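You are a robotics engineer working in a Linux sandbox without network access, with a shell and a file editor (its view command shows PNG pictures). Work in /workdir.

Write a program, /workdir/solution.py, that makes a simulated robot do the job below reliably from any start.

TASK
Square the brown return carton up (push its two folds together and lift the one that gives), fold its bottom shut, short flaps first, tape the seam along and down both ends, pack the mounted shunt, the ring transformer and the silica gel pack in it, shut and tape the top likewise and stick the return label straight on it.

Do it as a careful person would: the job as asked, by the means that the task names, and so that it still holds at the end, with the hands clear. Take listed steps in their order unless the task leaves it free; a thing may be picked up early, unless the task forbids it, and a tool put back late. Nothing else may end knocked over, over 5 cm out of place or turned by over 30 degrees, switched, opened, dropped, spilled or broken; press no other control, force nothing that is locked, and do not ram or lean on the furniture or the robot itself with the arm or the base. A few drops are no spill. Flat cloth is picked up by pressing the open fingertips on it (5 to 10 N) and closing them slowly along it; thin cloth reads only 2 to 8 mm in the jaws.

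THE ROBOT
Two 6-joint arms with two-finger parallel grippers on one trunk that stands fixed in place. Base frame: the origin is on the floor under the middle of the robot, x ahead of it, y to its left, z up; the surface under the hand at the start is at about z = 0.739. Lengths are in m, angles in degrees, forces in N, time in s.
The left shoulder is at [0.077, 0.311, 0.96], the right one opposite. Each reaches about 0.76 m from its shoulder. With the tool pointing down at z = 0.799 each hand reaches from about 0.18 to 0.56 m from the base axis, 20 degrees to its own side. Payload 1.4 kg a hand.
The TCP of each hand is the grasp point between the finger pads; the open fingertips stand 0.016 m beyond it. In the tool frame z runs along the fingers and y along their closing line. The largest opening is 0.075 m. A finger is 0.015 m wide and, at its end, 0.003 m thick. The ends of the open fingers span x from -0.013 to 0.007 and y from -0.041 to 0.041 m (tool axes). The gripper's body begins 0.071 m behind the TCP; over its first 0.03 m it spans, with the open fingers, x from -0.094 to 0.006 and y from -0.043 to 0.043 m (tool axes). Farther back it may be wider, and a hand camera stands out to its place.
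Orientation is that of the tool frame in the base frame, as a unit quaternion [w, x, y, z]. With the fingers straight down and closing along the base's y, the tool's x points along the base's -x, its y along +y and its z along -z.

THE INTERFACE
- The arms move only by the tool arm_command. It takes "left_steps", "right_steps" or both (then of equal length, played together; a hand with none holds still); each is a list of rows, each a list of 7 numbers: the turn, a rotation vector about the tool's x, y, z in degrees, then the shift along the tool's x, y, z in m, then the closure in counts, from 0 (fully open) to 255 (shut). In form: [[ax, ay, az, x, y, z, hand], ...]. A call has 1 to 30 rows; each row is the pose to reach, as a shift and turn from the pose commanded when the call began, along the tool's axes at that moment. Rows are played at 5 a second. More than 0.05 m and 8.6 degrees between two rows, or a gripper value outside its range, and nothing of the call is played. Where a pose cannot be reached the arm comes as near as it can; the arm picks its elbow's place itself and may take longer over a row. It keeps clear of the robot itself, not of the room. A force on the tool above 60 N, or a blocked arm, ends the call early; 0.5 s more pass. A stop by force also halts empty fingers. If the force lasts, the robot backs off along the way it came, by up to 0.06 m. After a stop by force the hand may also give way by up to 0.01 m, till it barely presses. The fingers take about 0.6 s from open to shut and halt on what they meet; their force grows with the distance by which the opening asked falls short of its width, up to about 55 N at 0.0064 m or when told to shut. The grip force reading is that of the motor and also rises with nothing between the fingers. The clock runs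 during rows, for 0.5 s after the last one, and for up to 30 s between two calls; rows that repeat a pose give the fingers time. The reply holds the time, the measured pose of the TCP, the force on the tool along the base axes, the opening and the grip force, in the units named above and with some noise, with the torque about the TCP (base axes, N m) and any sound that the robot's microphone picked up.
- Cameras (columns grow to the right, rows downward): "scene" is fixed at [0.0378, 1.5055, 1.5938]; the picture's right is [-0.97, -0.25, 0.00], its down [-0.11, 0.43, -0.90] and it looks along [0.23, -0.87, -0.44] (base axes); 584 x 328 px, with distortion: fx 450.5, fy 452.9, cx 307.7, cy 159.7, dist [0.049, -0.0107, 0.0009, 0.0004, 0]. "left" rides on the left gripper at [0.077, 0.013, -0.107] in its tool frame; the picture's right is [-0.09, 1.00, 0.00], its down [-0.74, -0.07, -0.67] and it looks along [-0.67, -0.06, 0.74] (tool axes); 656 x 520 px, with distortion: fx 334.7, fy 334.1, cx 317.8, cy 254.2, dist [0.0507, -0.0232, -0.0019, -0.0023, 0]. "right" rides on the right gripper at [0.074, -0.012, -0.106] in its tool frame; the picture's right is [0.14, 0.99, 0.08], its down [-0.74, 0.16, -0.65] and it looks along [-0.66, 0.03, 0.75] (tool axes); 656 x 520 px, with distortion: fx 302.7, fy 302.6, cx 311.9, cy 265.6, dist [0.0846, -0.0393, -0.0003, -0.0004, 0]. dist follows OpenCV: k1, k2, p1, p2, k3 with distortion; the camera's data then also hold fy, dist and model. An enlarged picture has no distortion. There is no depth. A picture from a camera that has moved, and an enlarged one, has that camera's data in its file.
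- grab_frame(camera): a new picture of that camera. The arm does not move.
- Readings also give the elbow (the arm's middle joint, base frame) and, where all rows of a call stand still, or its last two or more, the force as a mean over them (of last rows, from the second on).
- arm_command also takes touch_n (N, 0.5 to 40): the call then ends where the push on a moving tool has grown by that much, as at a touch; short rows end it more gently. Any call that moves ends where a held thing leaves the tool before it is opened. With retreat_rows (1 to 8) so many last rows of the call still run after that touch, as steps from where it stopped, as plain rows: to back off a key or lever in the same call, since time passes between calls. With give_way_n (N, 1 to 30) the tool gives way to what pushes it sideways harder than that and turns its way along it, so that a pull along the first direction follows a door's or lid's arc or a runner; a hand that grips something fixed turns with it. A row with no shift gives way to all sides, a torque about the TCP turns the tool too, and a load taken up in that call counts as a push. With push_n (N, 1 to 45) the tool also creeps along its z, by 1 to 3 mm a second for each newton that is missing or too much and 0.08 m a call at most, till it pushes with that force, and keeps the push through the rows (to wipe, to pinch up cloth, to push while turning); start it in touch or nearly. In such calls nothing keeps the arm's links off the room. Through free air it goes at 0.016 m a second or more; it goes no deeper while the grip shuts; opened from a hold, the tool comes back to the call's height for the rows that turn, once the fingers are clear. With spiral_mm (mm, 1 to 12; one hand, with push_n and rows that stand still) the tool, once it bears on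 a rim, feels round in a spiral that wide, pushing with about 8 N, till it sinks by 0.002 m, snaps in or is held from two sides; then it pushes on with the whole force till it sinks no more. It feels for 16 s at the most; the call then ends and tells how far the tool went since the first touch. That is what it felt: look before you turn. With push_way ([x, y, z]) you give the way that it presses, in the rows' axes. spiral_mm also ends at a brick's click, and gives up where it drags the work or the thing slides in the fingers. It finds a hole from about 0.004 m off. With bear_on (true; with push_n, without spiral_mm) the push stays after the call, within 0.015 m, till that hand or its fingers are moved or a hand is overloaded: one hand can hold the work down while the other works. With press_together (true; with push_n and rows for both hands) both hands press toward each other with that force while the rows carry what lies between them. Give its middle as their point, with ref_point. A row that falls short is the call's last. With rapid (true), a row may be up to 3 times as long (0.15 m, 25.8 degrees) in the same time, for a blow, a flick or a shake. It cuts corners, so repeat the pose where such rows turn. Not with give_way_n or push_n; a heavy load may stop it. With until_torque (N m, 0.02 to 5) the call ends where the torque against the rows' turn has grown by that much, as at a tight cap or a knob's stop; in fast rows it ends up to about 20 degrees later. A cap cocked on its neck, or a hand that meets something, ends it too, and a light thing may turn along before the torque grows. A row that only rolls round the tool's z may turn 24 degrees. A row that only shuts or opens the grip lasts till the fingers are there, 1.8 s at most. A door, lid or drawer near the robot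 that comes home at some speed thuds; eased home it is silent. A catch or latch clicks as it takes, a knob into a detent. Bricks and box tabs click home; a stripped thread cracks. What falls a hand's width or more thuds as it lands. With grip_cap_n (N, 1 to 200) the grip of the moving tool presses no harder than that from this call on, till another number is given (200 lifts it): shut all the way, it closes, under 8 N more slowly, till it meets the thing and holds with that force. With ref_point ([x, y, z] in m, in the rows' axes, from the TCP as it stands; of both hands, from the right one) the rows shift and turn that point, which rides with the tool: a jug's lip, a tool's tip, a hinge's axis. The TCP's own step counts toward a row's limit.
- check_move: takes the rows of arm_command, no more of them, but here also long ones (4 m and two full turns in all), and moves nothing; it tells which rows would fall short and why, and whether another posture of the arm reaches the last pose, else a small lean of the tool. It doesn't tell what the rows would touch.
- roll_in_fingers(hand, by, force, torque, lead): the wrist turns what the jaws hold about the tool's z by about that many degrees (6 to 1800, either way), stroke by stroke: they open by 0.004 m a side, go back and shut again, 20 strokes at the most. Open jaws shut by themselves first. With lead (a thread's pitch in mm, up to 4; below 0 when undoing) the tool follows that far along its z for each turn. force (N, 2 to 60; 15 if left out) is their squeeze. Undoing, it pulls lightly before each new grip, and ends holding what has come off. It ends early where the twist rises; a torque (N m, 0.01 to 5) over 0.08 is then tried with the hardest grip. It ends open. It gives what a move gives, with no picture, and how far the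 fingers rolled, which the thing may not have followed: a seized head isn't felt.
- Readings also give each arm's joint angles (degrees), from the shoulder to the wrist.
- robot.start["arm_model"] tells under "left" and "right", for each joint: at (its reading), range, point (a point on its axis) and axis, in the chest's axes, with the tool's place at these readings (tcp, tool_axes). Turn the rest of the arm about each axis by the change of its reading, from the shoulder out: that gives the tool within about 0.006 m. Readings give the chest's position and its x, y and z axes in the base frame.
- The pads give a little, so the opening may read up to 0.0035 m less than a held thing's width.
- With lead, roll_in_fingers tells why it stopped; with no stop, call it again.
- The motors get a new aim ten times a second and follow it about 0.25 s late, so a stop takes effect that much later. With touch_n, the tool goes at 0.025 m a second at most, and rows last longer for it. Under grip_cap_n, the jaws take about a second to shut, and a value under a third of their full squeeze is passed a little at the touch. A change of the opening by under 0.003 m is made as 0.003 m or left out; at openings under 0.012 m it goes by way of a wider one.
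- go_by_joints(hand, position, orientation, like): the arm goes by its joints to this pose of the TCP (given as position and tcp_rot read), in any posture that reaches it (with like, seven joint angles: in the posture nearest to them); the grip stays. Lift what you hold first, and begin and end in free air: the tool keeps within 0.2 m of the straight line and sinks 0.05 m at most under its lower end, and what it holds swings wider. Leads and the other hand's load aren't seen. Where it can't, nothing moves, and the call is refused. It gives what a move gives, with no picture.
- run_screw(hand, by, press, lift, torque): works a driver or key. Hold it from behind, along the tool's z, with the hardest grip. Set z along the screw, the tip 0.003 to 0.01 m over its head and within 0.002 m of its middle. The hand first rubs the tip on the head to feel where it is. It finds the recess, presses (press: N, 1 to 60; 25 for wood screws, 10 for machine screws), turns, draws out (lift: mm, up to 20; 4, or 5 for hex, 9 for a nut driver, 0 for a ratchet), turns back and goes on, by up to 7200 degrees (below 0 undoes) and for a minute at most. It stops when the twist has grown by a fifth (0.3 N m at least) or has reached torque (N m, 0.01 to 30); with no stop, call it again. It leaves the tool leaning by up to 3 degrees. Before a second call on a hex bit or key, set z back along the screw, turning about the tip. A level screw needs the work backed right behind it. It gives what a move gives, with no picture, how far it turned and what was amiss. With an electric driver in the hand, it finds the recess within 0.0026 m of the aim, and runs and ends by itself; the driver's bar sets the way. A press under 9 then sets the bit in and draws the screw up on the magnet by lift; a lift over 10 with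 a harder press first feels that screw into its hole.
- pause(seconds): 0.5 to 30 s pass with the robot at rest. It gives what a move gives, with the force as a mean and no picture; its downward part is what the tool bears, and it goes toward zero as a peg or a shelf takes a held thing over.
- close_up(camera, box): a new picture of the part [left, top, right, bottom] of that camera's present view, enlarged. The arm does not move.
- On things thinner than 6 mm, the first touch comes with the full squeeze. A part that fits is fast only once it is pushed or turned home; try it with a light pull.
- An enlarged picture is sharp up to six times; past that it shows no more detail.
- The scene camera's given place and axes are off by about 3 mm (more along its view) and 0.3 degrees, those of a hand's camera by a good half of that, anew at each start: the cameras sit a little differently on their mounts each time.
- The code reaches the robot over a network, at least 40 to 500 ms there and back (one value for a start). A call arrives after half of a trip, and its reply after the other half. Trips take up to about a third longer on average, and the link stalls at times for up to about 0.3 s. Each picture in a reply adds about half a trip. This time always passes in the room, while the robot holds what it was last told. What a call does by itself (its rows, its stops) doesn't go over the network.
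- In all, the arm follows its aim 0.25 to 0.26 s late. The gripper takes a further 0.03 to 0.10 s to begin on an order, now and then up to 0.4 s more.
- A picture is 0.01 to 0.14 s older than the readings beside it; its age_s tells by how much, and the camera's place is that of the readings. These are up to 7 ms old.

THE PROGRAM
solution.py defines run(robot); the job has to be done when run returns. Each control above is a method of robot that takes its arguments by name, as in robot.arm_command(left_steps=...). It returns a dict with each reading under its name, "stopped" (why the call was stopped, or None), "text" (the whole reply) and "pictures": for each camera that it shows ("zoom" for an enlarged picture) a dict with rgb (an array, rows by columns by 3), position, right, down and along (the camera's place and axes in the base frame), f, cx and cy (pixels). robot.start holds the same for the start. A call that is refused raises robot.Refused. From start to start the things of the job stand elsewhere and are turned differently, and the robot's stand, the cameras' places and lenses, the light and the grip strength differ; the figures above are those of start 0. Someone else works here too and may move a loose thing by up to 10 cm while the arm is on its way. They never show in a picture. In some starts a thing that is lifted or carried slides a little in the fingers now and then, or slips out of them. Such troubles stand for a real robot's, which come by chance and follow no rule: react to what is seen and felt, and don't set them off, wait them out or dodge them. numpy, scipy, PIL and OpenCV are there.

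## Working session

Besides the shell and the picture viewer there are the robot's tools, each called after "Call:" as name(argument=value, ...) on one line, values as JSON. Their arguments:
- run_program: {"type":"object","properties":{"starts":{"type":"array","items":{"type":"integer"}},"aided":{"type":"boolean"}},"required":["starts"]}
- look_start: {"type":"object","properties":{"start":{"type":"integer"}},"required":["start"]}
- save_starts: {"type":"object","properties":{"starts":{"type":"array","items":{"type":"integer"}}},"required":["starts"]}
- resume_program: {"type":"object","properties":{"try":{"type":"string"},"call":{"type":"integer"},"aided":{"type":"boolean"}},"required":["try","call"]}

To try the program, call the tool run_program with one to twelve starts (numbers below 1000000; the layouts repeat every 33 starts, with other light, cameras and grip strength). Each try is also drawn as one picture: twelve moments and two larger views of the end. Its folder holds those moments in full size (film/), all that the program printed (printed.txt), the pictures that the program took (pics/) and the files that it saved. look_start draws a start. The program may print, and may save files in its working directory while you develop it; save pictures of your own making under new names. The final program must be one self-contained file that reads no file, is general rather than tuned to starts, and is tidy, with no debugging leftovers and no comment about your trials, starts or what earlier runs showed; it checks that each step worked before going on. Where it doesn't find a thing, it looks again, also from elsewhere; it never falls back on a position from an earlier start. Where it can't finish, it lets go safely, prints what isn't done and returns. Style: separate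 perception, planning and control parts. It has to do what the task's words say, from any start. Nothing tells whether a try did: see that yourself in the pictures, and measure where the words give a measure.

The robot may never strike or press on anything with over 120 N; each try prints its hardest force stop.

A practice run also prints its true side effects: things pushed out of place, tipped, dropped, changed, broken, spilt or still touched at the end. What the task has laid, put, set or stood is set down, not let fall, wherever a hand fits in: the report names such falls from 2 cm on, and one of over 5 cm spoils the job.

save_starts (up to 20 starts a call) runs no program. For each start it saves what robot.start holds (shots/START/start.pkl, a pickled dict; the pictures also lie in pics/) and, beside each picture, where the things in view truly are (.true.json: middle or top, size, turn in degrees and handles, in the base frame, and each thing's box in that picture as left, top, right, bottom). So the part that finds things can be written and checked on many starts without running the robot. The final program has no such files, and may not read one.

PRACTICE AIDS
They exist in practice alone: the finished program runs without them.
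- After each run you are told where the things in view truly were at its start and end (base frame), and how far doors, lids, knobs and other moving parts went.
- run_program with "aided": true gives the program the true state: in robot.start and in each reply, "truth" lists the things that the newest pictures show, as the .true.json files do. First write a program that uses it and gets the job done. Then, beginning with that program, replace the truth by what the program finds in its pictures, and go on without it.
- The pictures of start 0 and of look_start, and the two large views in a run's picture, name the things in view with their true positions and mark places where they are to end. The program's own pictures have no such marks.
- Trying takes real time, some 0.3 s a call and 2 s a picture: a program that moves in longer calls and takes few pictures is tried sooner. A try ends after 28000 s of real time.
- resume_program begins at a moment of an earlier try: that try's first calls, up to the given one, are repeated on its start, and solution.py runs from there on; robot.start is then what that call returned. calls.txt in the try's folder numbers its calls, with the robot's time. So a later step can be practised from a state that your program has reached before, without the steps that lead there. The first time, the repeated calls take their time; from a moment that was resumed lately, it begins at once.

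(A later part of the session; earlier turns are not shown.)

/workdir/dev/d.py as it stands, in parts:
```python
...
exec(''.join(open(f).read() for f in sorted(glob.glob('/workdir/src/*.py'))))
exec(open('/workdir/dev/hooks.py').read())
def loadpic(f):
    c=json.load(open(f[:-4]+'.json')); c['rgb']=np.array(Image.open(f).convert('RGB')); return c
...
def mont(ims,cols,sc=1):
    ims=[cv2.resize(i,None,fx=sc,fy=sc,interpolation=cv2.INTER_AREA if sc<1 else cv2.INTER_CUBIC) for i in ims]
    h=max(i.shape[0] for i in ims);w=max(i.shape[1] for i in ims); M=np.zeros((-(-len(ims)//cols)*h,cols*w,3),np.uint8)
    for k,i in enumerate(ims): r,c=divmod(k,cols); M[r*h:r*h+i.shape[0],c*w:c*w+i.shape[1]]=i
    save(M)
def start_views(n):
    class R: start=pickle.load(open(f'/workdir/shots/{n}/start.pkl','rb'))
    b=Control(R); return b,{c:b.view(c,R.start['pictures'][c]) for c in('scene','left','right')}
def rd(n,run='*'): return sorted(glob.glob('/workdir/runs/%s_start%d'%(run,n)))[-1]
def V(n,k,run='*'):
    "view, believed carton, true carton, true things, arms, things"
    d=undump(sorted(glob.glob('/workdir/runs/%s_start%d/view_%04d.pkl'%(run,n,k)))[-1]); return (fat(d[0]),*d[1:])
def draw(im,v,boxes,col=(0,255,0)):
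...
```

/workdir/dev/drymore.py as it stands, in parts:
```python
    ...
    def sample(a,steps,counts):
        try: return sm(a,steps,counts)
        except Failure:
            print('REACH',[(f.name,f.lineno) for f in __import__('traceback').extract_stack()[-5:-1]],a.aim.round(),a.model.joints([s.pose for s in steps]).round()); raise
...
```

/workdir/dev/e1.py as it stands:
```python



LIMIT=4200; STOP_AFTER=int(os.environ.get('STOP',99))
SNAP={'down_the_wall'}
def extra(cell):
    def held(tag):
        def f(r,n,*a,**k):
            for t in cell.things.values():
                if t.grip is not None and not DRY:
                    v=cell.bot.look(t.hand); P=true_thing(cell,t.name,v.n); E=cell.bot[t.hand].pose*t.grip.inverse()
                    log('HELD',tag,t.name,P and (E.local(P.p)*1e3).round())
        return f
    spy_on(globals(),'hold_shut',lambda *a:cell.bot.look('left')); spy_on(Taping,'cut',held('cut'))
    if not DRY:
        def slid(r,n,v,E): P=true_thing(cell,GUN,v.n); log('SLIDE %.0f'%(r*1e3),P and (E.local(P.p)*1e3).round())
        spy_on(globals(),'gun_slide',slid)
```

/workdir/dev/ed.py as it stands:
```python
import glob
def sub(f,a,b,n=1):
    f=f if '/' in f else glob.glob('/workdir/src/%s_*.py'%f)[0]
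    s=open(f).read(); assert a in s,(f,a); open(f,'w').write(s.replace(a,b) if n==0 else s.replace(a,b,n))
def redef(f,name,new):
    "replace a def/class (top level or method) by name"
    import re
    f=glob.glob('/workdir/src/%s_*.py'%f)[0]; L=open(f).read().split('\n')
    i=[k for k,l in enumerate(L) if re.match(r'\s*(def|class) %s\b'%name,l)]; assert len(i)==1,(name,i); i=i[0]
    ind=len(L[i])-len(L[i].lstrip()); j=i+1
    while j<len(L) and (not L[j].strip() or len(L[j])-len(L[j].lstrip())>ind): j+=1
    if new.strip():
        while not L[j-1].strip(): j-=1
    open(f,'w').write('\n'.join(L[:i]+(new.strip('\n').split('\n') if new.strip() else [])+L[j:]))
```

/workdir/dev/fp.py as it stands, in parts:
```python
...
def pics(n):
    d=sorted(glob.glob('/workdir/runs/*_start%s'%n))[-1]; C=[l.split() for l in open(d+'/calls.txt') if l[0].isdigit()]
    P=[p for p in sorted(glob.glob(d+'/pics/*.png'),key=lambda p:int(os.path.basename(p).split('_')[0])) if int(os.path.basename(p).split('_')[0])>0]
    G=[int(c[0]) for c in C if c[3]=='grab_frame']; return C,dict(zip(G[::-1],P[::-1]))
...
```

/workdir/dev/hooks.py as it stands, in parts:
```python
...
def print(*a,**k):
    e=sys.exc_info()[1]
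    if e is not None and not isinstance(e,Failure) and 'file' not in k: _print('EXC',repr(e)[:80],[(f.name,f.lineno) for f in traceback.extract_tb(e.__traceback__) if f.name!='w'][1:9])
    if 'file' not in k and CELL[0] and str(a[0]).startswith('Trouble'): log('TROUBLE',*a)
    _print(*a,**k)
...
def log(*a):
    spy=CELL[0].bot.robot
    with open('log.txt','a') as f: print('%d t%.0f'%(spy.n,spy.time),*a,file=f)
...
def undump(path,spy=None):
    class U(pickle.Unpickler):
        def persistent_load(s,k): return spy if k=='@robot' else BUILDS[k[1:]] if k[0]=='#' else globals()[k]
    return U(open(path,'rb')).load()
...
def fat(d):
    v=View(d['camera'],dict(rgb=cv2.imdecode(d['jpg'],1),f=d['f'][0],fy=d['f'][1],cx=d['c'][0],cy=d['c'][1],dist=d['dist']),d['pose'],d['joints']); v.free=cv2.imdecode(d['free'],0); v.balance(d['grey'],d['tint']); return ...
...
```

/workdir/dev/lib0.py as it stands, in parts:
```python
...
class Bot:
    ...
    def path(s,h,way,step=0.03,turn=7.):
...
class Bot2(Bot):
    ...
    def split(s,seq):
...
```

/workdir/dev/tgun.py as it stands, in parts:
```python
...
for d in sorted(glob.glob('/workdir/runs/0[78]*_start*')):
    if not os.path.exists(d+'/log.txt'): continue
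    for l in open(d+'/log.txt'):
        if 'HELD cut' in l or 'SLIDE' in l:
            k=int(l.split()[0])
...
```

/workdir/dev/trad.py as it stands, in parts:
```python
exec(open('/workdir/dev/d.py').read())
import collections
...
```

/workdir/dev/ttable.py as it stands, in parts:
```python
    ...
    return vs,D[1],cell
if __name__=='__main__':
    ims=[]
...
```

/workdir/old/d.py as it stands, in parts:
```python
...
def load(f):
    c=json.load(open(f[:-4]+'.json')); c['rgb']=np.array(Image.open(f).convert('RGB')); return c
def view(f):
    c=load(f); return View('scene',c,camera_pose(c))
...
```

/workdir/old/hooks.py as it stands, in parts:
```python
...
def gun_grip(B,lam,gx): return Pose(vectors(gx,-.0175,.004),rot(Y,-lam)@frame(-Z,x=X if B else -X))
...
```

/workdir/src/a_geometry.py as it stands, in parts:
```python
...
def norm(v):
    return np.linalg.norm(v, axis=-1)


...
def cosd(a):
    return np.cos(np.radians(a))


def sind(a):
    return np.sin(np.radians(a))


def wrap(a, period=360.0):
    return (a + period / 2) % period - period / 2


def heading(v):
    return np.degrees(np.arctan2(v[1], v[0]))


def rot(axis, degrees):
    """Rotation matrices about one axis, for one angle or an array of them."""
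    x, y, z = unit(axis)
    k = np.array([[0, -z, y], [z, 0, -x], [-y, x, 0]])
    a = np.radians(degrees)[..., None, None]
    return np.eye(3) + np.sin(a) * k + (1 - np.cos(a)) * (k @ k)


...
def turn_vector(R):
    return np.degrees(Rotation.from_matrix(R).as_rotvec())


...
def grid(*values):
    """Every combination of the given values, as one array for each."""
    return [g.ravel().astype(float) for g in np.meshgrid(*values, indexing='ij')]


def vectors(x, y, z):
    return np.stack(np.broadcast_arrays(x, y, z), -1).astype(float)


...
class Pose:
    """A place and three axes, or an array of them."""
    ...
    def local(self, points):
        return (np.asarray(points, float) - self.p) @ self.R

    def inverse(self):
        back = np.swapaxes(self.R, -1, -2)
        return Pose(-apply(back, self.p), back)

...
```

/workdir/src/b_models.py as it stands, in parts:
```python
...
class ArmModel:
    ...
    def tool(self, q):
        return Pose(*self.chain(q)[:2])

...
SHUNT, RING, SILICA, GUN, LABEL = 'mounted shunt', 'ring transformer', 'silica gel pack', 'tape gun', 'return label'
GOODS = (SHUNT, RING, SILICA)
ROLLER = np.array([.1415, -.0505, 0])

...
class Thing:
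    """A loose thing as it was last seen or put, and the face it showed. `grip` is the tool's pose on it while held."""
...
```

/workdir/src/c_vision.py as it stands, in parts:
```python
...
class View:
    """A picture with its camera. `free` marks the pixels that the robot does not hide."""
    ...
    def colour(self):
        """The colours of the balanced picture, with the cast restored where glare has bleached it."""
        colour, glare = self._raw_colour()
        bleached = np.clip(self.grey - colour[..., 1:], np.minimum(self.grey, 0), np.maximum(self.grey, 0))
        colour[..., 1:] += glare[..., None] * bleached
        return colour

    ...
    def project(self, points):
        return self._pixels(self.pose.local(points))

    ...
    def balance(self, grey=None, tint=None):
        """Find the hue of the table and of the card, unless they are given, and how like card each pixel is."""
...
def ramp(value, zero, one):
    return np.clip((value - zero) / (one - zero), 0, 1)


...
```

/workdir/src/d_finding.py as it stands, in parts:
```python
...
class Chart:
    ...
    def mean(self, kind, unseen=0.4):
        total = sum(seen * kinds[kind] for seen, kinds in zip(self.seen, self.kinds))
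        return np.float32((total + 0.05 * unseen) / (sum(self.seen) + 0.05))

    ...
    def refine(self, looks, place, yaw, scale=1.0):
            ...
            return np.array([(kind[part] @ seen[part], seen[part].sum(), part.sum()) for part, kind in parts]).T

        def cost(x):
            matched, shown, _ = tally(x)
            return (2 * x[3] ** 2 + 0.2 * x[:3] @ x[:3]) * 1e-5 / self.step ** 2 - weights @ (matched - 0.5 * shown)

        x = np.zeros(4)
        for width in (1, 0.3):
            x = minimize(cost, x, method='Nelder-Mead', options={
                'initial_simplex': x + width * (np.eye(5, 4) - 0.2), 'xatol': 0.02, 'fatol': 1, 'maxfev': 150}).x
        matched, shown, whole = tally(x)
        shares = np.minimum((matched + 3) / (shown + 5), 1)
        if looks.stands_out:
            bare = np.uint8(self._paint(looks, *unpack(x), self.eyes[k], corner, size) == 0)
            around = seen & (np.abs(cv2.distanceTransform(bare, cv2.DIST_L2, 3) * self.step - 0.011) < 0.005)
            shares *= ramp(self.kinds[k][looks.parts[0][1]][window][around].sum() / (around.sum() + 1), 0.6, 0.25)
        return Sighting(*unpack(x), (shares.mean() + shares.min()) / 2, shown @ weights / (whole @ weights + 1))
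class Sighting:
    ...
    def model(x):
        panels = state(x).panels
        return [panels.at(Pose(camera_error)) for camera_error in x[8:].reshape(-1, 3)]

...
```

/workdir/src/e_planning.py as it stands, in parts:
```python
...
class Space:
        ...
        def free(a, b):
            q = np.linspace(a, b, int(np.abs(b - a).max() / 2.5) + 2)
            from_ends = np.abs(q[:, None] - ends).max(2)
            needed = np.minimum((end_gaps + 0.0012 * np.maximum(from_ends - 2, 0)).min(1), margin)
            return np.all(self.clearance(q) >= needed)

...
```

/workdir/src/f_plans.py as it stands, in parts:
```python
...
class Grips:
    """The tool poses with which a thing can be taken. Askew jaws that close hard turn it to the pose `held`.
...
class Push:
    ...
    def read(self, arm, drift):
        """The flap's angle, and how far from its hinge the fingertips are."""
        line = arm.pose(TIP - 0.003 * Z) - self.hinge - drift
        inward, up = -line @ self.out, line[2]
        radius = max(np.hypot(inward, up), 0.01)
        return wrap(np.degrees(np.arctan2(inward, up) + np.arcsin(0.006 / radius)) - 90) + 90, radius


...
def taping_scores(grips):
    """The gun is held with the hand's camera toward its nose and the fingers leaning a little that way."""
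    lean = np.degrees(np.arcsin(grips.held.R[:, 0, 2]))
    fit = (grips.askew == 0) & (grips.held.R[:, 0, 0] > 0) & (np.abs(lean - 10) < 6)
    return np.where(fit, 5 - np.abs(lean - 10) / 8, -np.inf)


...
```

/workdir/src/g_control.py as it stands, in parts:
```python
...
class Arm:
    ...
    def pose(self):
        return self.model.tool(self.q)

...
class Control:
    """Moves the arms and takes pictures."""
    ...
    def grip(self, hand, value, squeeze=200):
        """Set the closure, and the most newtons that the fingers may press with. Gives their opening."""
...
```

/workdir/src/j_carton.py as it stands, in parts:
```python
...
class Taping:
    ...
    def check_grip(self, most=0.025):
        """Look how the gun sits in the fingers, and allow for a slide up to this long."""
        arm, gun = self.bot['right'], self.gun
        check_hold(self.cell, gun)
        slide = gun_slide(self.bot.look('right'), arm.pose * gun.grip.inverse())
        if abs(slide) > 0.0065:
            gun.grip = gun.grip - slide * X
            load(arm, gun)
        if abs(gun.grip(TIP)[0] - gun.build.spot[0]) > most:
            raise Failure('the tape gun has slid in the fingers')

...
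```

```bash
cd /workdir && cat > dev/tgun2.py <<'E'
exec(open('/workdir/dev/d.py').read())
import os
HUB,HZ,END,TOPZ=[float(a) for a in os.environ.get('G','.036,.026,-.024,.022').split(',')]
def shifted(grip,x): return Pose(grip.p + vectors(x[...,0],0,x[...,1]), rot(Y,x[...,2]) @ grip.R)
def fit(view, tool, grip, draw=False):
    pixels = np.column_stack(grid(*(np.arange(3.0, size, 7) for size in view.free.shape[::-1])))
    red = ramp((view.sample(view.colour, pixels)[:, 1:] - view.grey) @ [1, -0.8], .25, .45) - 0.5
    eye, rays = tool.local(view.pose.p), view.rays(pixels) @ tool.R
    def cover(x):
        g=shifted(grip,x); o=g(eye)[...,None,:]; d=rays@np.swapaxes(g.R,-1,-2)
        d=d/np.minimum(d[...,2:],-1e-3)
        a=o+d*(HZ-o[...,2:]); b=o+d*(TOPZ-o[...,2:])
        depth=np.maximum(HUB-np.hypot(a[...,0]-.034,a[...,1]-.008),np.minimum(.0115-np.abs(b[...,1]+.0175),np.minimum(END-b[...,0],b[...,0]+.12)))
        return ramp(depth,-.001,.001)
    S=np.array([.01,.01,5.])
    def cost(x): return -cover(x*S)@red+1.0*np.hypot(x,.3).sum(-1)
    G=np.column_stack(grid(np.arange(-7,2.1,1),(0,1.,2.),np.arange(-9,3,1.)))
    x=G[cost(G).argmin()]
    r=minimize(cost,x,method='Nelder-Mead',options=dict(initial_simplex=x+np.vstack([np.zeros(3),.5*np.eye(3)]),xatol=.01,fatol=.01))
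    if draw:
        im=view.rgb.copy()
        for p,c,rr in zip(pixels.astype(int),cover(r.x*S),red):
            if c>.5 or rr>0: cv2.circle(im,tuple(map(int,p)),2,(0,255,0) if c>.5 and rr>0 else (255,255,0) if rr>0 else (0,120,255),-1)
        return im
    return r.x*S,-r.fun/np.maximum(red,0).sum()
def final_view(n,k,run='089'):
    sys.path.insert(0,'/workdir/dev'); import fp
    C,P=fp.pics(n); pic=loadpic(P[k])
    class R: start=pickle.load(open(f'/workdir/shots/{n}/start.pkl','rb'))
    b=Control(R); mount=b['right'].model.mount
    g=Grips(Thing(GUN,Pose())); grip=g.held[taping_scores(g).argmax()]
    v0=View('right',loadpic(P[[c for c in sorted(P) if P[c].endswith('right.png')][0]]),mount); v0.balance()
    v=View('right',pic,mount); v.balance(v0.grey,v0.tint); return v,Pose(),grip
def cases(pat):
    for d in sorted(glob.glob('/workdir/runs/'+pat)):
        if not os.path.exists(d+'/log.txt'): continue
        for l in open(d+'/log.txt'):
            if 'SLIDE' in l or 'HELD cut' in l:
                k=int(l.split()[0])
                try: D=undump(d+'/view_%04d.pkl'%k)
                except Exception as e: continue
                g=D[5][GUN]; T=D[3].get(GUN); tool=D[4]['right'][0]; P=tool*g.grip.inverse()
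                yield '%s:%d'%(d[-12:],k),fat(D[0]),tool,g.grip,(P.local(T.p)*1e3).round() if T else np.full(3,np.nan)
def show(name,v,tool,grip,t=None):
    x,m=fit(v,tool,grip); g=shifted(grip,x)
    return name,(x*[1e3,1e3,1]).round(1),round(float(m),2),((grip(g.local(ROLLER))-ROLLER)*1e3).round(1),((grip(g.local(0*X)))*1e3).round(),t
if __name__=='__main__':
    ims=[]
    for n,k in((314,337),(322,682),(322,720)):
        c=final_view(n,k); t=time.time(); print(*show((n,k),*c),time.time()-t); ims.append(fit(*c,True))
    for c in list(cases('088_start310'))[:3]:
        print(*show(*c)); ims.append(fit(*c[1:4],True))
    mont(ims,3,.75)
E
python3 dev/tgun2.py
```

```text
(314, 337) [-17.9  19.4 -28.1] 0.73 [ -18.9    0.  -115.8] [ -2.  -0. -49.] None 0.34575605392456055
(322, 682) [-6.1  4.4  3.8] 0.84 [6.3 0.  8.8] [ 7. -0. -1.] None 0.21274137496948242
(322, 720) [-3.9  8.4  8.9] 0.85 [ 3.7  0.  22.4] [ 5. -0.  0.] None 0.2209150791168213
088_start310:342 [-7.2  5.6 -4.4] 0.84 [  5.8   0.  -20.7] [  6.  -0. -10.] [ 4.  0. -6.]
088_start310:392 [-1.1  4.6  1.9] 0.84 [1.4 0.  2. ] [ 1. -0. -3.] [2. 1. 3.]
088_start310:398 [-1.6  3.9  2.5] 0.83 [1.9 0.  4.5] [ 2. -0. -2.] [1. 5. 4.]
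```

View /workdir/dev/m.png

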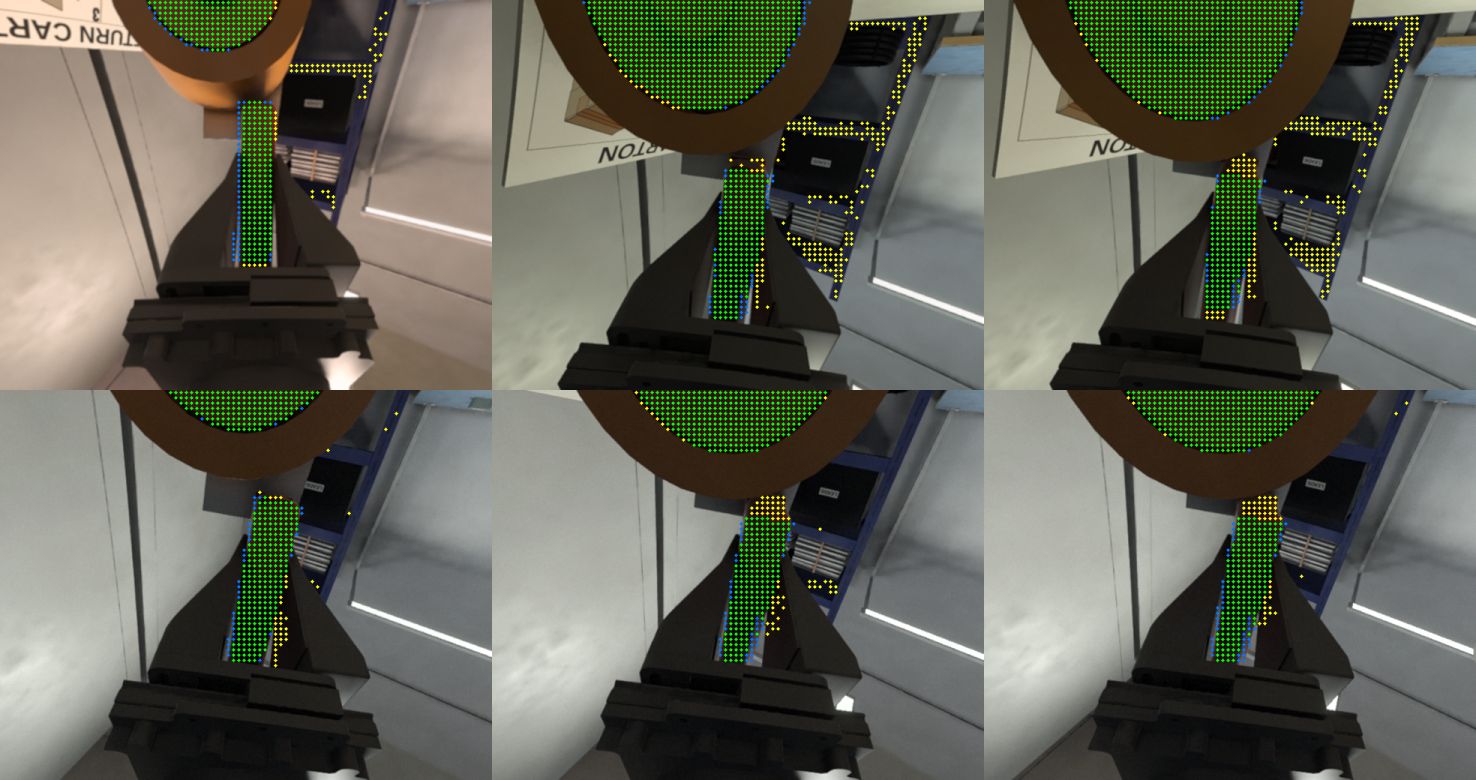

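```bash
cd /workdir && grep -n "\.034" src/*.py | cut -c1-160; python3 - <<'E'
exec(open('dev/ed.py').read())
redef('d','gun_slide','''def gun_grip(view, tool, grip):
    """The tool's pose on the gun, by where its red hub and handle show. It may have slid and turned from `grip`."""
    pixels = np.column_stack(grid(*(np.arange(3.0, size, 7) for size in view.free.shape[::-1])))
    hue = view.sample(view.colour, pixels)[:, 1:] - view.grey
    red = ramp(np.minimum(hue @ [1, -0.8], hue[:, 0]), .25, .45) - 0.5
    eye, rays = tool.local(view.pose.p), view.rays(pixels) @ tool.R

    def moved(x):
        return Pose(grip.p + 0.01 * vectors(x[..., 0], 0, x[..., 1]), rot(Y, 5 * x[..., 2]) @ grip.R)

    def cost(x):
        start, lines = moved(x)(eye)[..., None, :], rays @ np.swapaxes(moved(x).R, -1, -2)
        hub, handle = (start + lines * (z - start[..., 2:]) / np.minimum(lines[..., 2:], -1e-3) for z in (HUB[2], .021))
        outside = np.minimum(norm(hub - HUB) - .036, (np.abs(handle[..., :2] + [.072, .0175]) - [.048, .0105]).max(-1))
        return np.hypot(x, 0.3) @ [1, 12, 1] - ramp(outside, .001, -.001) @ red

    guesses = np.column_stack(grid(range(-7, 3), range(3), range(-9, 3)))
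    first = guesses[cost(guesses).argmin()] + 0.5 * np.eye(4, 3, -1)
    return moved(minimize(cost, first[0], method='Nelder-Mead', tol=0.01, options={'initial_simplex': first}).x)
''')
sub('b',"ROLLER = np.array([.1415, -.0505, 0])","ROLLER, HUB = np.array([.1415, -.0505, 0]), np.array([.034, .008, .026])")
E
cat > dev/tgun.py <<'E'
__name__='x'
exec(open('/workdir/dev/tgun2.py').read())
HUB=np.array([.034,.008,.026])
def one(name,v,tool,grip,t=np.full(3,np.nan)):
    g=gun_grip(v,tool,grip); return name,np.r_[(grip(g.local(HUB))-HUB)[[0,2]]*1e3,(g.p-grip.p)[[0,2]]*1e3,turn_vector(g.R@grip.R.T)[1],t[[0,2]]].round(1)
for n,k in((314,337),(322,682),(322,720)): print(*one((n,k),*final_view(n,k)))
out=[one(*c) for c in cases(sys.argv[1])]; A=np.array([o[1] for o in out]); np.set_printoptions(suppress=True,linewidth=150)
print(len(A),'hub x z, grip x z, pivot, true x z'); print(np.nanpercentile(A,[0,2,10,50,90,98,100],axis=0).round(1))
for o in out:
    if np.hypot(*o[1][:2])>6: print(*o)
E
python3 dev/tgun.py '08[4678]_start*' | head -70
```

```text
src/b_models.py:146:    radii = [.034, .032, .037, .042, .035, .05, .045, .042, .042, .042, .06]
src/b_models.py:267:               [[x, -.0175, 0, .024] for x in (-.135, -.1, -.065, -.03)] + ring_of_balls(.034, .008, 0, .028, .031)
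src/d_finding.py:46:               (disc(.034, .008, .054, (-.024, .024)), 'warm', .1), (disc(.034, .008, .036, (.026,)), 'red', 1)),
src/d_finding.py:211:    radius, slides = np.hypot(x - .034, y - .008), np.arange(-0.02, 0.07, 0.001)
src/f_plans.py:512:        ways = Pose.row([w * Pose([-.09, s * (.091 + gap), .034], turn @ axes) * Pose(-pads)
(314, 337) [  3.1 -77.3 -19.1   7.1 -40.1   nan   nan]
(322, 682) [ 5.   3.1 -6.3  2.8  3.7  nan  nan]
(322, 720) [ 1.9  5.9 -4.1  3.   5.8  nan  nan]
291 hub x z, grip x z, pivot, true x z
[[ -2.6  -4.2 -60.   -1.6  -1.8  -4.   -6. ]
 [ -1.4   0.2 -11.7  -1.2   1.6  -2.   -2.2]
 [ -0.6   2.5  -5.4  -0.2   2.5  -1.    0. ]
 [  1.1   6.1  -3.    1.2   4.8   1.    2. ]
 [  3.8  10.2  -1.5   3.1   7.4   4.    6. ]
 [  9.8  13.4  -0.8   4.5   9.7  11.2   8. ]
 [ 56.1  19.7   0.9   8.1  11.   68.   15. ]]
084_start264:371 [ 4.5  6.6 -6.2  0.   4.2  6.   2. ]
084_start265:739 [ 1.2  6.1 -3.2  1.6  5.   4.   3. ]
084_start266:379 [ 0.3  6.1 -2.4  2.   5.4  2.   5. ]
084_start267:375 [ 2.1  6.9 -4.2  1.2  5.2  3.   3. ]
084_start267:725 [ 1.9  6.8 -3.7 -0.2  4.3  4.   4. ]
084_start269:399 [ 2.7  5.6 -4.6  2.1  4.9  1.   2. ]
084_start269:768 [ 2.6  7.  -4.8  1.9  5.7  2.   4. ]
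084_start270:380 [ 0.6  6.6 -2.2 -0.7  3.9  2.   3. ]
084_start270:762 [ 2.   6.6 -3.5 -1.1  3.6  3.   3. ]
084_start271:412 [ 1.8  6.  -3.6  0.9  4.5  4.   4. ]
084_start271:882 [ 5.2  3.4 -6.3  1.6  3.1  6.   1. ]
084_start273:393 [ 0.2  7.4 -2.4  0.5  5.3  1.   6. ]
084_start273:830 [ 0.6  7.2 -2.6  0.2  4.9  2.   5. ]
086_start275:384 [-1.   8.2 -1.4  0.2  5.6 -1.   2. ]
086_start275:751 [ 3.8  6.5 -5.2 -1.2  3.4  5.   4. ]
086_start276:754 [-0.3  7.4 -1.9  0.5  5.3  1.   3. ]
086_start277:511 [ 2.9 16.3 -8.1  0.6 10.6  2.   6. ]
086_start277:886 [ 2.5 11.5 -5.6 -1.4  6.5  2.   3. ]
086_start278:406 [-0.6  6.2 -1.1  0.1  4.2  1.  -0. ]
086_start278:761 [-0.3  6.5 -1.5 -0.2  4.2  2.   1. ]
086_start280:362 [ 0.2  9.  -3.   1.2  6.7  3.   8. ]
086_start283:357 [ 1.3  7.8 -3.7  0.7  5.5  1.   4. ]
086_start283:736 [ 3.4  9.1 -6.2  1.4  6.7  3.   3. ]
086_start284:389 [-1.7  7.7 -0.7  1.1  6.  -0.  -1. ]
086_start284:755 [ 5.6  9.5 -8.8  3.1  7.8  5.  -5. ]
086_start284:842 [ 2.8 12.4 -7.   2.6  9.5  4.   0. ]
086_start285:346 [ 0.7  7.1 -2.8  0.6  5.   4.   5. ]
086_start290:811 [ 56.1  19.7 -60.   -1.5   7.3  68.   15. ]
087_start290:343 [ 1.   6.2 -2.8  0.6  4.5  2.   5. ]
087_start290:349 [ 1.3  8.8 -3.8  0.2  5.9  1.   6. ]
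087_start290:362 [ 1.1  7.1 -3.1  0.4  5.   0.   4. ]
087_start290:369 [ 1.2  7.2 -3.2  0.4  5.   0.   4. ]
087_start290:741 [ 0.8  6.1 -2.6  0.8  4.6 -0.   2. ]
087_start290:748 [ 0.8  6.4 -2.7  0.8  4.7 -0.   2. ]
087_start292:351 [ 0.4  9.8 -3.4  0.9  7.   3.   7. ]
087_start292:357 [ 0.6  8.7 -3.4  1.4  6.7  4.   7. ]
087_start292:370 [ 0.8  8.9 -3.7  1.4  6.8  1.   7. ]
087_start292:377 [ 0.6  8.9 -3.5  1.4  6.8  1.   6. ]
087_start292:390 [ 16.3   6.8 -18.6   1.7   5.6  18.    4. ]
087_start292:724 [-0.5 10.  -2.7  1.2  7.4  2.   7. ]
087_start292:731 [-0.4 10.1 -2.8  1.2  7.5  3.   8. ]
087_start292:743 [-0.5  9.9 -2.7  1.3  7.4  1.   7. ]
087_start292:750 [-0.6 10.2 -2.7  1.   7.4  1.   6. ]
087_start292:762 [-0.5  9.1 -2.4  1.   6.6  2.   5. ]
087_start293:355 [ 1.2  6.1 -3.2  1.7  5.1  3.   2. ]
087_start293:370 [ 1.1  6.8 -3.2  1.2  5.2 -2.   1. ]
087_start293:724 [ 0.4  6.2 -2.1  0.   4.1 -1.   2. ]
087_start294:433 [-0.8 10.  -2.2  0.4  6.9 -1.   7. ]
087_start294:440 [-0.8 10.7 -2.4  0.3  7.3 -1.   7. ]
087_start294:453 [-0.6 10.6 -2.6  0.6  7.4 -1.   7. ]
087_start294:460 [-0.7 10.5 -2.6  0.6  7.4 -2.   7. ]
087_start294:473 [ 19.4  11.4 -22.8  -0.1   7.5  19.    4. ]
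087_start294:805 [ 2.7 16.3 -8.   0.8 10.8  3.   6. ]
087_start294:812 [ 2.9 16.2 -8.2  1.1 10.9  3.   7. ]
087_start294:825 [ 3.1 16.3 -8.4  1.2 11.   2.   5. ]
087_start294:832 [ 2.9 14.9 -7.8  1.5 10.3  2.   5. ]
087_start294:845 [ 2.9 11.8 -6.4  0.6  7.9  3.   3. ]
087_start295:352 [ 0.4  6.2 -2.1  0.3  4.3  1.   2. ]
087_start295:359 [ 0.9  7.3 -2.8 -0.3  4.6  0.   4. ]
```

```bash
cd /workdir && sed -n 44,48p src/d_finding.py; cat > dev/tgun3.py <<'E'
exec(open('/workdir/dev/d.py').read())
import os
out=[]
for d in sorted(glob.glob('/workdir/runs/08[24678]_start*')):
    if not os.path.exists(d+'/log.txt'): continue
    for l in open(d+'/log.txt'):
        if 'HELD cut' in l:
            k=int(l.split()[0]); D=undump(d+'/view_%04d.pkl'%k)
            g=D[5][GUN]; T=D[3].get(GUN); tool=D[4]['right'][0]; P=tool*g.grip.inverse()
            if not T: continue
            e=gun_grip(fat(D[0]),tool,g.grip); E=tool*e.inverse()
            ey=lambda Q:wrap(heading(T.R[:,0])-heading(Q.R[:,0]))*norm(Q.R[:2,0])
            out.append([ey(P),ey(E),turn_vector(e.R@g.grip.R.T)[1],*(P.local(T.p)*1e3)[[0,2]],*(E.local(T.p)*1e3)[[0,2]]])
A=np.array(out); np.set_printoptions(suppress=True,linewidth=150)
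print(len(A),'yaw err believed, fitted; pivot; xz err believed; fitted'); print(np.percentile(A,[0,10,50,90,100],axis=0).round(1)); print(np.corrcoef(A[:,0],A[:,2]))
E
python3 dev/tgun3.py
```

```text
                  (block((-.03, .03), (-.0135, -.0045), (.028, .028)), 'blue', 1)),
    GUN: Looks(.029, .022, 0, (block((-.1535, -.023), (-.0285, -.0065), (-.021, .021)), 'red', 1),
               (disc(.034, .008, .054, (-.024, .024)), 'warm', .1), (disc(.034, .008, .036, (.026,)), 'red', 1)),
    LABEL: Looks(.075, 0, 0, (block((-.06, .06), (-.026, .084), (-.01, 0)), 'dark', 1),
                 (block((-.038, .038), (-.057, .057), (0, 0)), 'white', 1),
117 yaw err believed, fitted; pivot; xz err believed; fitted
[[-2.9  1.4  1.  -1.  -4.9 -6.7 -9.3]
 [-0.6  2.8  2.4  0.  -0.2 -3.9 -2.3]
 [ 0.1  4.7  4.4  2.3  2.8 -1.1 -0.3]
 [ 2.3  7.3  6.7  4.8  4.8  0.6  1.5]
 [ 5.9 13.1 10.6 67.7 15.3  7.9  3. ]]
[[ 1.    -0.317]
 [-0.317  1.   ]]
```

```bash
cd /workdir && for r in .038 .039; do sed -i -E "s/norm\(hub - HUB\) - \.0[0-9]+/norm(hub - HUB) - $r/" src/d_finding.py; echo r $r; python3 dev/tgun3.py; done
```

```text
r .038
117 yaw err believed, fitted; pivot; xz err believed; fitted
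[[-2.9 -0.5 -1.1 -1.  -4.9 -7.2 -8.9]
 [-0.6  0.8  0.2  0.  -0.2 -5.  -1.1]
 [ 0.1  2.8  2.4  2.3  2.8 -2.1  1.6]
 [ 2.3  5.6  5.   4.8  4.8 -0.4  3.9]
 [ 5.9 10.3  8.9 67.7 15.3  7.9  6.1]]
[[ 1.    -0.346]
 [-0.346  1.   ]]
r .039
117 yaw err believed, fitted; pivot; xz err believed; fitted
[[-2.9 -1.3 -4.3 -1.  -4.9 -9.5 -8.7]
 [-0.6  0.1 -0.8  0.  -0.2 -5.6 -0.6]
 [ 0.1  2.   1.7  2.3  2.8 -2.8  2.6]
 [ 2.3  5.   4.5  4.8  4.8 -1.1  5.1]
 [ 5.9 11.   9.9 67.7 15.3  7.9  7.1]]
[[ 1.    -0.334]
 [-0.334  1.   ]]
```

```bash
cd /workdir && sed -i -E "s/norm\(hub - HUB\) - \.0[0-9]+/norm(hub - HUB) - .038/" src/d_finding.py; cat > dev/tgun.py <<'E'
__name__='x'
exec(open('/workdir/dev/tgun2.py').read())
HUB=np.array([.034,.008,.026])
def one(name,v,tool,grip,t=np.full(3,np.nan)):
    g=gun_grip(v,tool,grip); return name,np.r_[(grip(g.local(HUB))-HUB)[[0,2]]*1e3,(g.p-grip.p)[[0,2]]*1e3,turn_vector(g.R@grip.R.T)[1],t[[0,2]]].round(1)
for n,k in((314,337),(322,682),(322,720)): print(*one((n,k),*final_view(n,k)))
out=[one(*c) for c in cases(sys.argv[1])]; A=np.array([o[1] for o in out]); np.set_printoptions(suppress=True,linewidth=150)
A=np.c_[A,A[:,0]-A[:,5]]
print(len(A),'hub x z, grip x z, pivot, true x z, x err'); print(np.nanpercentile(A,[0,2,10,50,90,98,100],axis=0).round(1))
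for o in out:
    if abs(o[1][0])>7 or o[1][1]<-4: print(*o)
E
python3 dev/tgun.py '08[4678]_start*' | head -50
```

```text
(314, 337) [  5.7 -73.1 -19.    6.8 -37.5   nan   nan]
(322, 682) [ 6.9 -0.  -7.6  3.3  2.   nan  nan]
(322, 720) [ 4.1  3.6 -5.6  3.   4.2  nan  nan]
291 hub x z, grip x z, pivot, true x z, x err
[[ -0.7  -5.9 -60.   -1.9  -2.8  -4.   -6.  -11.9]
 [  0.7  -2.9 -13.   -1.1  -0.2  -2.   -2.2  -1.5]
 [  1.5  -0.7  -6.8  -0.1   0.6  -1.    0.   -0.3]
 [  3.2   3.3  -4.2   1.4   3.    1.    2.    2. ]
 [  5.9   8.4  -2.7   3.7   5.9   4.    6.    4.2]
 [ 11.9  12.5  -1.8   5.    9.3  11.2   8.    5.2]
 [ 56.1  19.7  -0.2   6.2  10.   68.   15.    6.6]]
084_start271:882 [ 7.2 -0.1 -7.5  1.4  0.8  6.   1. ]
086_start280:730 [ 4.3 -5.9 -4.3  6.2  0.2  5.  -0. ]
086_start284:755 [ 7.8  7.5 -9.9  0.8  5.   5.  -5. ]
086_start290:811 [ 56.1  19.7 -60.   -1.5   7.3  68.   15. ]
087_start292:390 [ 18.6   3.9 -20.    2.    3.8  18.    4. ]
087_start294:473 [ 21.5  10.3 -24.4  -0.3   6.5  19.    4. ]
087_start298:362 [ 12.9   3.2 -14.1   1.7   3.2  11.    2. ]
087_start300:406 [ 11.7   2.6 -12.7   1.8   2.8  12.    3. ]
087_start301:365 [ 16.6   1.6 -17.3   1.6   2.1  12.    1. ]
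087_start302:440 [ 15.3   1.1 -15.8   0.9   1.3  14.    2. ]
088_start306:792 [ 6.1 -4.1 -6.2  4.1  0.   3.  -1. ]
088_start307:810 [ 4.5 -5.4 -4.2  3.6 -1.1  2.  -0. ]
088_start310:342 [10.6 -5.2 -9.8  0.5 -2.8  4.  -6. ]
```

```bash
cd /workdir && sed -i -E "s/norm\(hub - HUB\) - \.0[0-9]+/norm(hub - HUB) - .036/" src/d_finding.py; cat > dev/tgun4.py <<'E'
exec(open('/workdir/dev/d.py').read())
import os
out=[]
for d in sorted(glob.glob('/workdir/runs/0[78]*_start*')):
    if not os.path.exists(d+'/log.txt'): continue
    for l in open(d+'/log.txt'):
        if 'GLANCE tape gun' in l and 'None' not in l:
            k=int(l.split()[0])
            try: D=undump(d+'/view_%04d.pkl'%k)
            except Exception: continue
            T=D[3].get(GUN)
            if not T: continue
            v=fat(D[0]); r,a=grid(np.linspace(.004,.03,8),range(0,360,15)); px=v.project(T(HUB+vectors(r*cosd(a),r*sind(a),0)))
            ok=v.sample(v.free,px)>0
            if ok.sum()<30: continue
            hue=v.sample(v.colour,px)[ok][:,1:]-v.grey; red=ramp(np.minimum(hue @ [1, -0.8], hue[:, 0]), .25, .45)
            out.append((float(red.mean().round(2)),d[-12:],k))
out.sort(); print(len(out),out[:14])
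E
python3 dev/tgun4.py; grep -n "SLIDE\|gun_slide" dev/dry.py dev/hooks.py dev/e1.py
```

```text
462 [(0.18, '082_start258', 359), (0.36, '084_start266', 329), (0.42, '084_start266', 717), (0.55, '088_start303', 679), (0.63, '088_start303', 306), (0.65, '071_start139', 69), (0.69, '078_start167', 326), (0.69, '088_start309', 882), (0.7, '084_start269', 347), (0.71, '071_start149', 676), (0.74, '/076_start90', 340), (0.74, '071_start145', 316), (0.75, '084_start271', 68), (0.77, '086_start283', 309)]
dev/e1.py:16:        def slid(r,n,v,E): P=true_thing(cell,GUN,v.n); log('SLIDE %.0f'%(r*1e3),P and (E.local(P.p)*1e3).round())
dev/e1.py:17:        spy_on(globals(),'gun_slide',slid)
```

```bash
cd /workdir && python3 - <<'E'
exec(open('dev/ed.py').read())
sub('d',"""    red = ramp(np.minimum(hue @ [1, -0.8], hue[:, 0]), .25, .45) - 0.5
""","""    red = ramp(hue[:, 0], .2, .4) * (2 * ramp(hue @ [1, -0.8], .25, .45) - 1)
""")
E
python3 dev/tgun.py '08[4678]_start*' | head -50
cat > dev/tgun5.py <<'E'
exec(open('/workdir/dev/d.py').read())
ims=[]
for r,n,k in(('082',258,359),('084',266,329),('084',266,717),('088',303,679),('088',303,306),('071',139,69),('078',167,326),('088',309,882),('088',310,327),('088',304,315)):
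    v,_,_,T,A,_=V(n,k,r); tool=A['right'][0]; grip=T[GUN].inverse()*tool; g=gun_grip(v,tool,grip)
    hue=v.colour[...,1:]-v.grey; red=ramp(hue[...,0], .2, .4) * (2 * ramp(hue @ [1, -0.8], .25, .45) - 1)
    p=v.project(T[GUN](HUB+np.array([[0,0.02,0],[.045,0,0],[-.045,0,0]]))); print(n,k,((grip(g.local(HUB))-HUB)*1e3).round(1),(v.sample(v.colour,p)[:,1:]-v.grey).round(2).tolist())
    if len(ims)<8: ims+=[v.rgb,np.uint8(np.dstack([127+127*red]*3))]
mont(ims,4,.5)
E
python3 dev/tgun5.py
```

```text
(314, 337) [  3.3 -64.4 -11.6   0.2 -38.2   nan   nan]
(322, 682) [ 5.1  2.1 -5.3 -1.3  0.5  nan  nan]
(322, 720) [ 2.1  5.1 -3.3 -0.6  2.9  nan  nan]
291 hub x z, grip x z, pivot, true x z, x err
[[ -43.6  -42.5  -23.   -16.7  -32.2   -4.    -6.  -111.6]
 [  -1.3   -0.7   -7.9   -3.8   -0.5   -2.    -2.2   -3.3]
 [  -0.4    2.1   -5.3   -2.3    1.    -1.     0.    -2.3]
 [   1.2    5.9   -2.7   -0.5    3.5    1.     2.     0. ]
 [   3.8   10.3   -0.9    0.8    6.4    4.     6.     2.3]
 [   6.7   12.9    0.3    1.6    7.5   11.2    8.     3.4]
 [  19.5   66.8    1.8    2.5   41.9   68.    15.     4.4]]
086_start290:811 [-43.6  66.8  -3.9 -16.7  41.9  68.   15. ]
087_start292:390 [ 16.5   8.  -19.    0.9   5.9  18.    4. ]
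087_start294:473 [ 19.5  12.4 -23.   -0.9   7.6  19.    4. ]
087_start298:362 [ 10.8   5.1 -11.9  -1.    2.7  11.    2. ]
087_start300:406 [  9.7   5.6 -11.3   0.5   4.   12.    3. ]
087_start301:365 [ 14.7   5.4 -16.2   0.6   3.9  12.    1. ]
087_start302:440 [ 13.5   4.3 -14.5  -0.5   2.5  14.    2. ]
088_start310:342 [  2.2 -42.5  -0.5  -7.6 -32.2   4.   -6. ]
258 359 [-31.9  -0.  -72.7] [[0.35, 0.04], [-0.04, -0.07], [0.25, 0.45]]
266 329 [-0.7 -0.   3.8] [[0.33, -0.02], [-0.1, 0.02], [0.3, 0.38]]
266 717 [-0.8 -0.   4.2] [[0.33, -0.03], [-0.1, 0.02], [0.3, 0.39]]
303 679 [-0.5 -0.   7.8] [[0.47, 0.05], [0.05, -0.11], [0.3, 0.55]]
303 306 [ 1.6 -0.   9.5] [[0.52, 0.05], [0.05, -0.11], [0.31, 0.58]]
139 69 [ 4.9 -0.  -1.7] [[0.42, 0.08], [0.12, 0.05], [0.09, 0.07]]
167 326 [ 0.4 -0.  11.8] [[-0.01, -0.05], [-0.01, -0.05], [0.35, 0.56]]
309 882 [ 1.6 -0.   4.5] [[-0.07, -0.01], [-0.07, -0.01], [0.14, 0.1]]
310 327 [-0.9 -0.  -0.6] [[0.02, -0.05], [0.02, -0.05], [0.41, 0.46]]
304 315 [ 1.  -0.  -4.1] [[-0.07, 0.01], [-0.07, 0.01], [0.12, 0.06]]
```

View /workdir/dev/m.png

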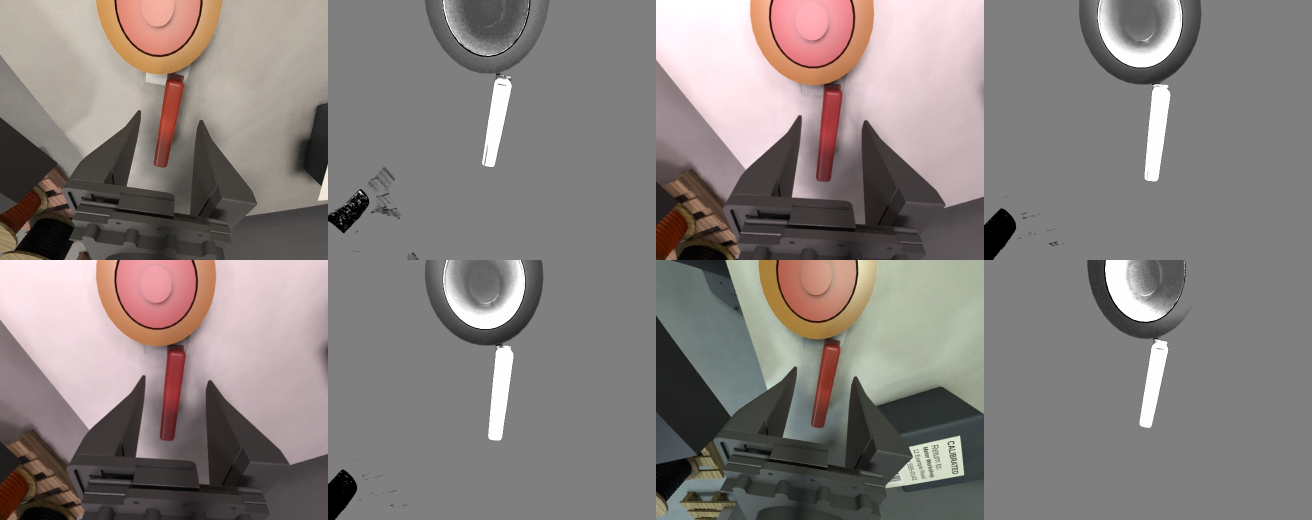

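```bash
cd /workdir && python3 - <<'E'
exec(open('dev/ed.py').read())
sub('d',"""    red = ramp(hue[:, 0], .2, .4) * (2 * ramp(hue @ [1, -0.8], .25, .45) - 1)
""","""    red = ramp(np.minimum(hue @ [1, -0.8], hue[:, 0]), .25, .45) - 0.5
""")
E
sed -i 's/o\[1\]\[1\]<-4/o[1][1]<0/' dev/tgun.py; python3 dev/tgun.py '0[78]*_start*' | head -40; grep -n "gun_slide\|SLIDE" dev/*.py | grep -v tgun | cut -c1-260; sed -n '/^def plan_parking/,/^def plan_putting/p' src/f_plans.py; sed -n '/^def reach_options/,/^def work_zone/p' src/f_plans.py
```

```text
(314, 337) [  3.1 -77.3 -19.1   7.1 -40.1   nan   nan]
(322, 682) [ 5.   3.1 -6.3  2.8  3.7  nan  nan]
(322, 720) [ 1.9  5.9 -4.1  3.   5.8  nan  nan]
388 hub x z, grip x z, pivot, true x z, x err
[[ -4.6  -7.1 -60.   -2.5  -2.6  -4.   -6.  -11.9]
 [ -1.4   0.2  -9.5  -1.4   1.7  -2.   -2.   -3.5]
 [ -0.6   2.8  -5.5  -0.4   2.6  -1.    0.   -2.5]
 [  1.1   6.2  -3.    1.2   4.7   1.    3.   -0.3]
 [  3.8  10.   -1.5   3.    7.3   4.    6.    2. ]
 [  8.8  12.8  -0.6   4.2   9.3   7.3   7.3   3.3]
 [ 56.1  19.7   3.7   8.1  11.   68.   15.    5.2]]
071_start139:363 [ 8.2  6.3 -9.9  0.4  4.1  8.   2. ]
076_start162:388 [ 9.2 -7.1 -8.5  2.8 -2.6  4.  -6. ]
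086_start280:730 [ 2.5 -0.7 -3.3  4.8  2.6  5.  -0. ]
086_start290:811 [ 56.1  19.7 -60.   -1.5   7.3  68.   15. ]
087_start292:390 [ 16.3   6.8 -18.6   1.7   5.6  18.    4. ]
087_start294:473 [ 19.4  11.4 -22.8  -0.1   7.5  19.    4. ]
087_start298:362 [ 10.7   5.8 -12.5   1.4   4.7  11.    2. ]
087_start300:406 [  9.6   5.5 -11.5   1.9   4.8  12.    3. ]
087_start301:365 [ 14.5   4.6 -16.    1.2   3.8  12.    1. ]
087_start302:440 [ 13.4   4.4 -14.7   0.6   3.3  14.    2. ]
088_start306:792 [ 4.2 -0.5 -4.8  3.5  1.9  3.  -1. ]
088_start307:810 [ 2.6 -1.1 -2.9  2.7  1.   2.  -0. ]
088_start310:342 [ 8.7 -4.2 -8.2  1.3 -1.8  4.  -6. ]
088_start311:399 [-1.5 -0.6  0.9  3.4  1.9  0.  -1. ]
088_start311:771 [ 1.3 -0.9 -1.6  2.5  1.1  3.  -1. ]
dev/drymore.py:15:_slides=[float(x) for x in os.environ.get('SLIDE','').split(',') if x]
dev/drymore.py:16:G['gun_slide']=lambda *a:_slides.pop(0) if _slides else 0.0
dev/e1.py:16:        def slid(r,n,v,E): P=true_thing(cell,GUN,v.n); log('SLIDE %.0f'%(r*1e3),P and (E.local(P.p)*1e3).round())
dev/e1.py:17:        spy_on(globals(),'gun_slide',slid)
def plan_parking(cell, thing, grips, now, wanted, zone):
    """A grip for now and a free place outside a zone from where one of the wanted grips can follow."""
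    arm, (places, gap) = cell.bot[thing.hand], free_places(cell, thing, zone)
    if not len(gap) or not np.isfinite(wanted.max()):
        raise Failure('there is no free place for the ' + thing.name)
    lanes = [LABEL_LANE.at(t.pose) if t.name == LABEL else access(t) for t in cell.things.values() if t is not thing]
    spare = gaps_round(thing, places, sum(lanes, work_zone(cell)))

    def best_grips(scores):
        some = np.flatnonzero(np.isfinite(scores))
        some = some[np.argsort(-scores[some])]
        some = some[np.sort(np.unique(some % grips.square, return_index=True)[1])[:40]]
        margin = joint_margin(arm.model.joints(places[:, None] * grips.held[some] + 0.03 * Z))
        total = scores[some] + 2 * merit(margin, 25)
        return some[total.argmax(1)], total.max(1)

    (first, a), (second, b) = best_grips(now), best_grips(wanted)
    score = a + b + merit(gap, 0.04) + 2 * ramp(spare, -0.02, 0.01) - 2 * norm(places.p - thing.pose.p)
    few = np.argsort(-score)[:900]
    score = score[few] + sum(reach_options(cell, thing, places[few] * grips.held[k[few]], grips.opening).scores
                             for k in (first, second))
    if not np.isfinite(score.max()):
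        raise Failure('the %s cannot be set down within reach' % thing.name)
    return first[few[score.argmax()]], places[few[score.argmax()]]


def plan_putting(cell, thing):
def reach_options(cell, thing, poses, opening, cost=0.0):
    """Ways straight down to tool poses at the table."""
    return Options(cell.bot[thing.hand], Pose.row([poses + 0.07 * Z, poses]), cell.room(thing.name, 'table'),
                   cell.table_box(), cost, opening, bare=0.03, keep=60, least=3)


def grip_scores(cell, thing, grips):
    """How good each grip is where the thing lies now."""
    scores = reach_options(cell, thing, thing.pose * grips.taken, grips.opening, grips.cost).scores
    return np.where(grips.possible & (scores + grips.cost > 2), scores, -np.inf)


def upright_scores(grips):
    return np.where(grips.possible & (grips.askew == 0) & (grips.held.R[:, 2, 2] < -0.9), 5 - grips.cost, -np.inf)


def work_zone(cell):
```

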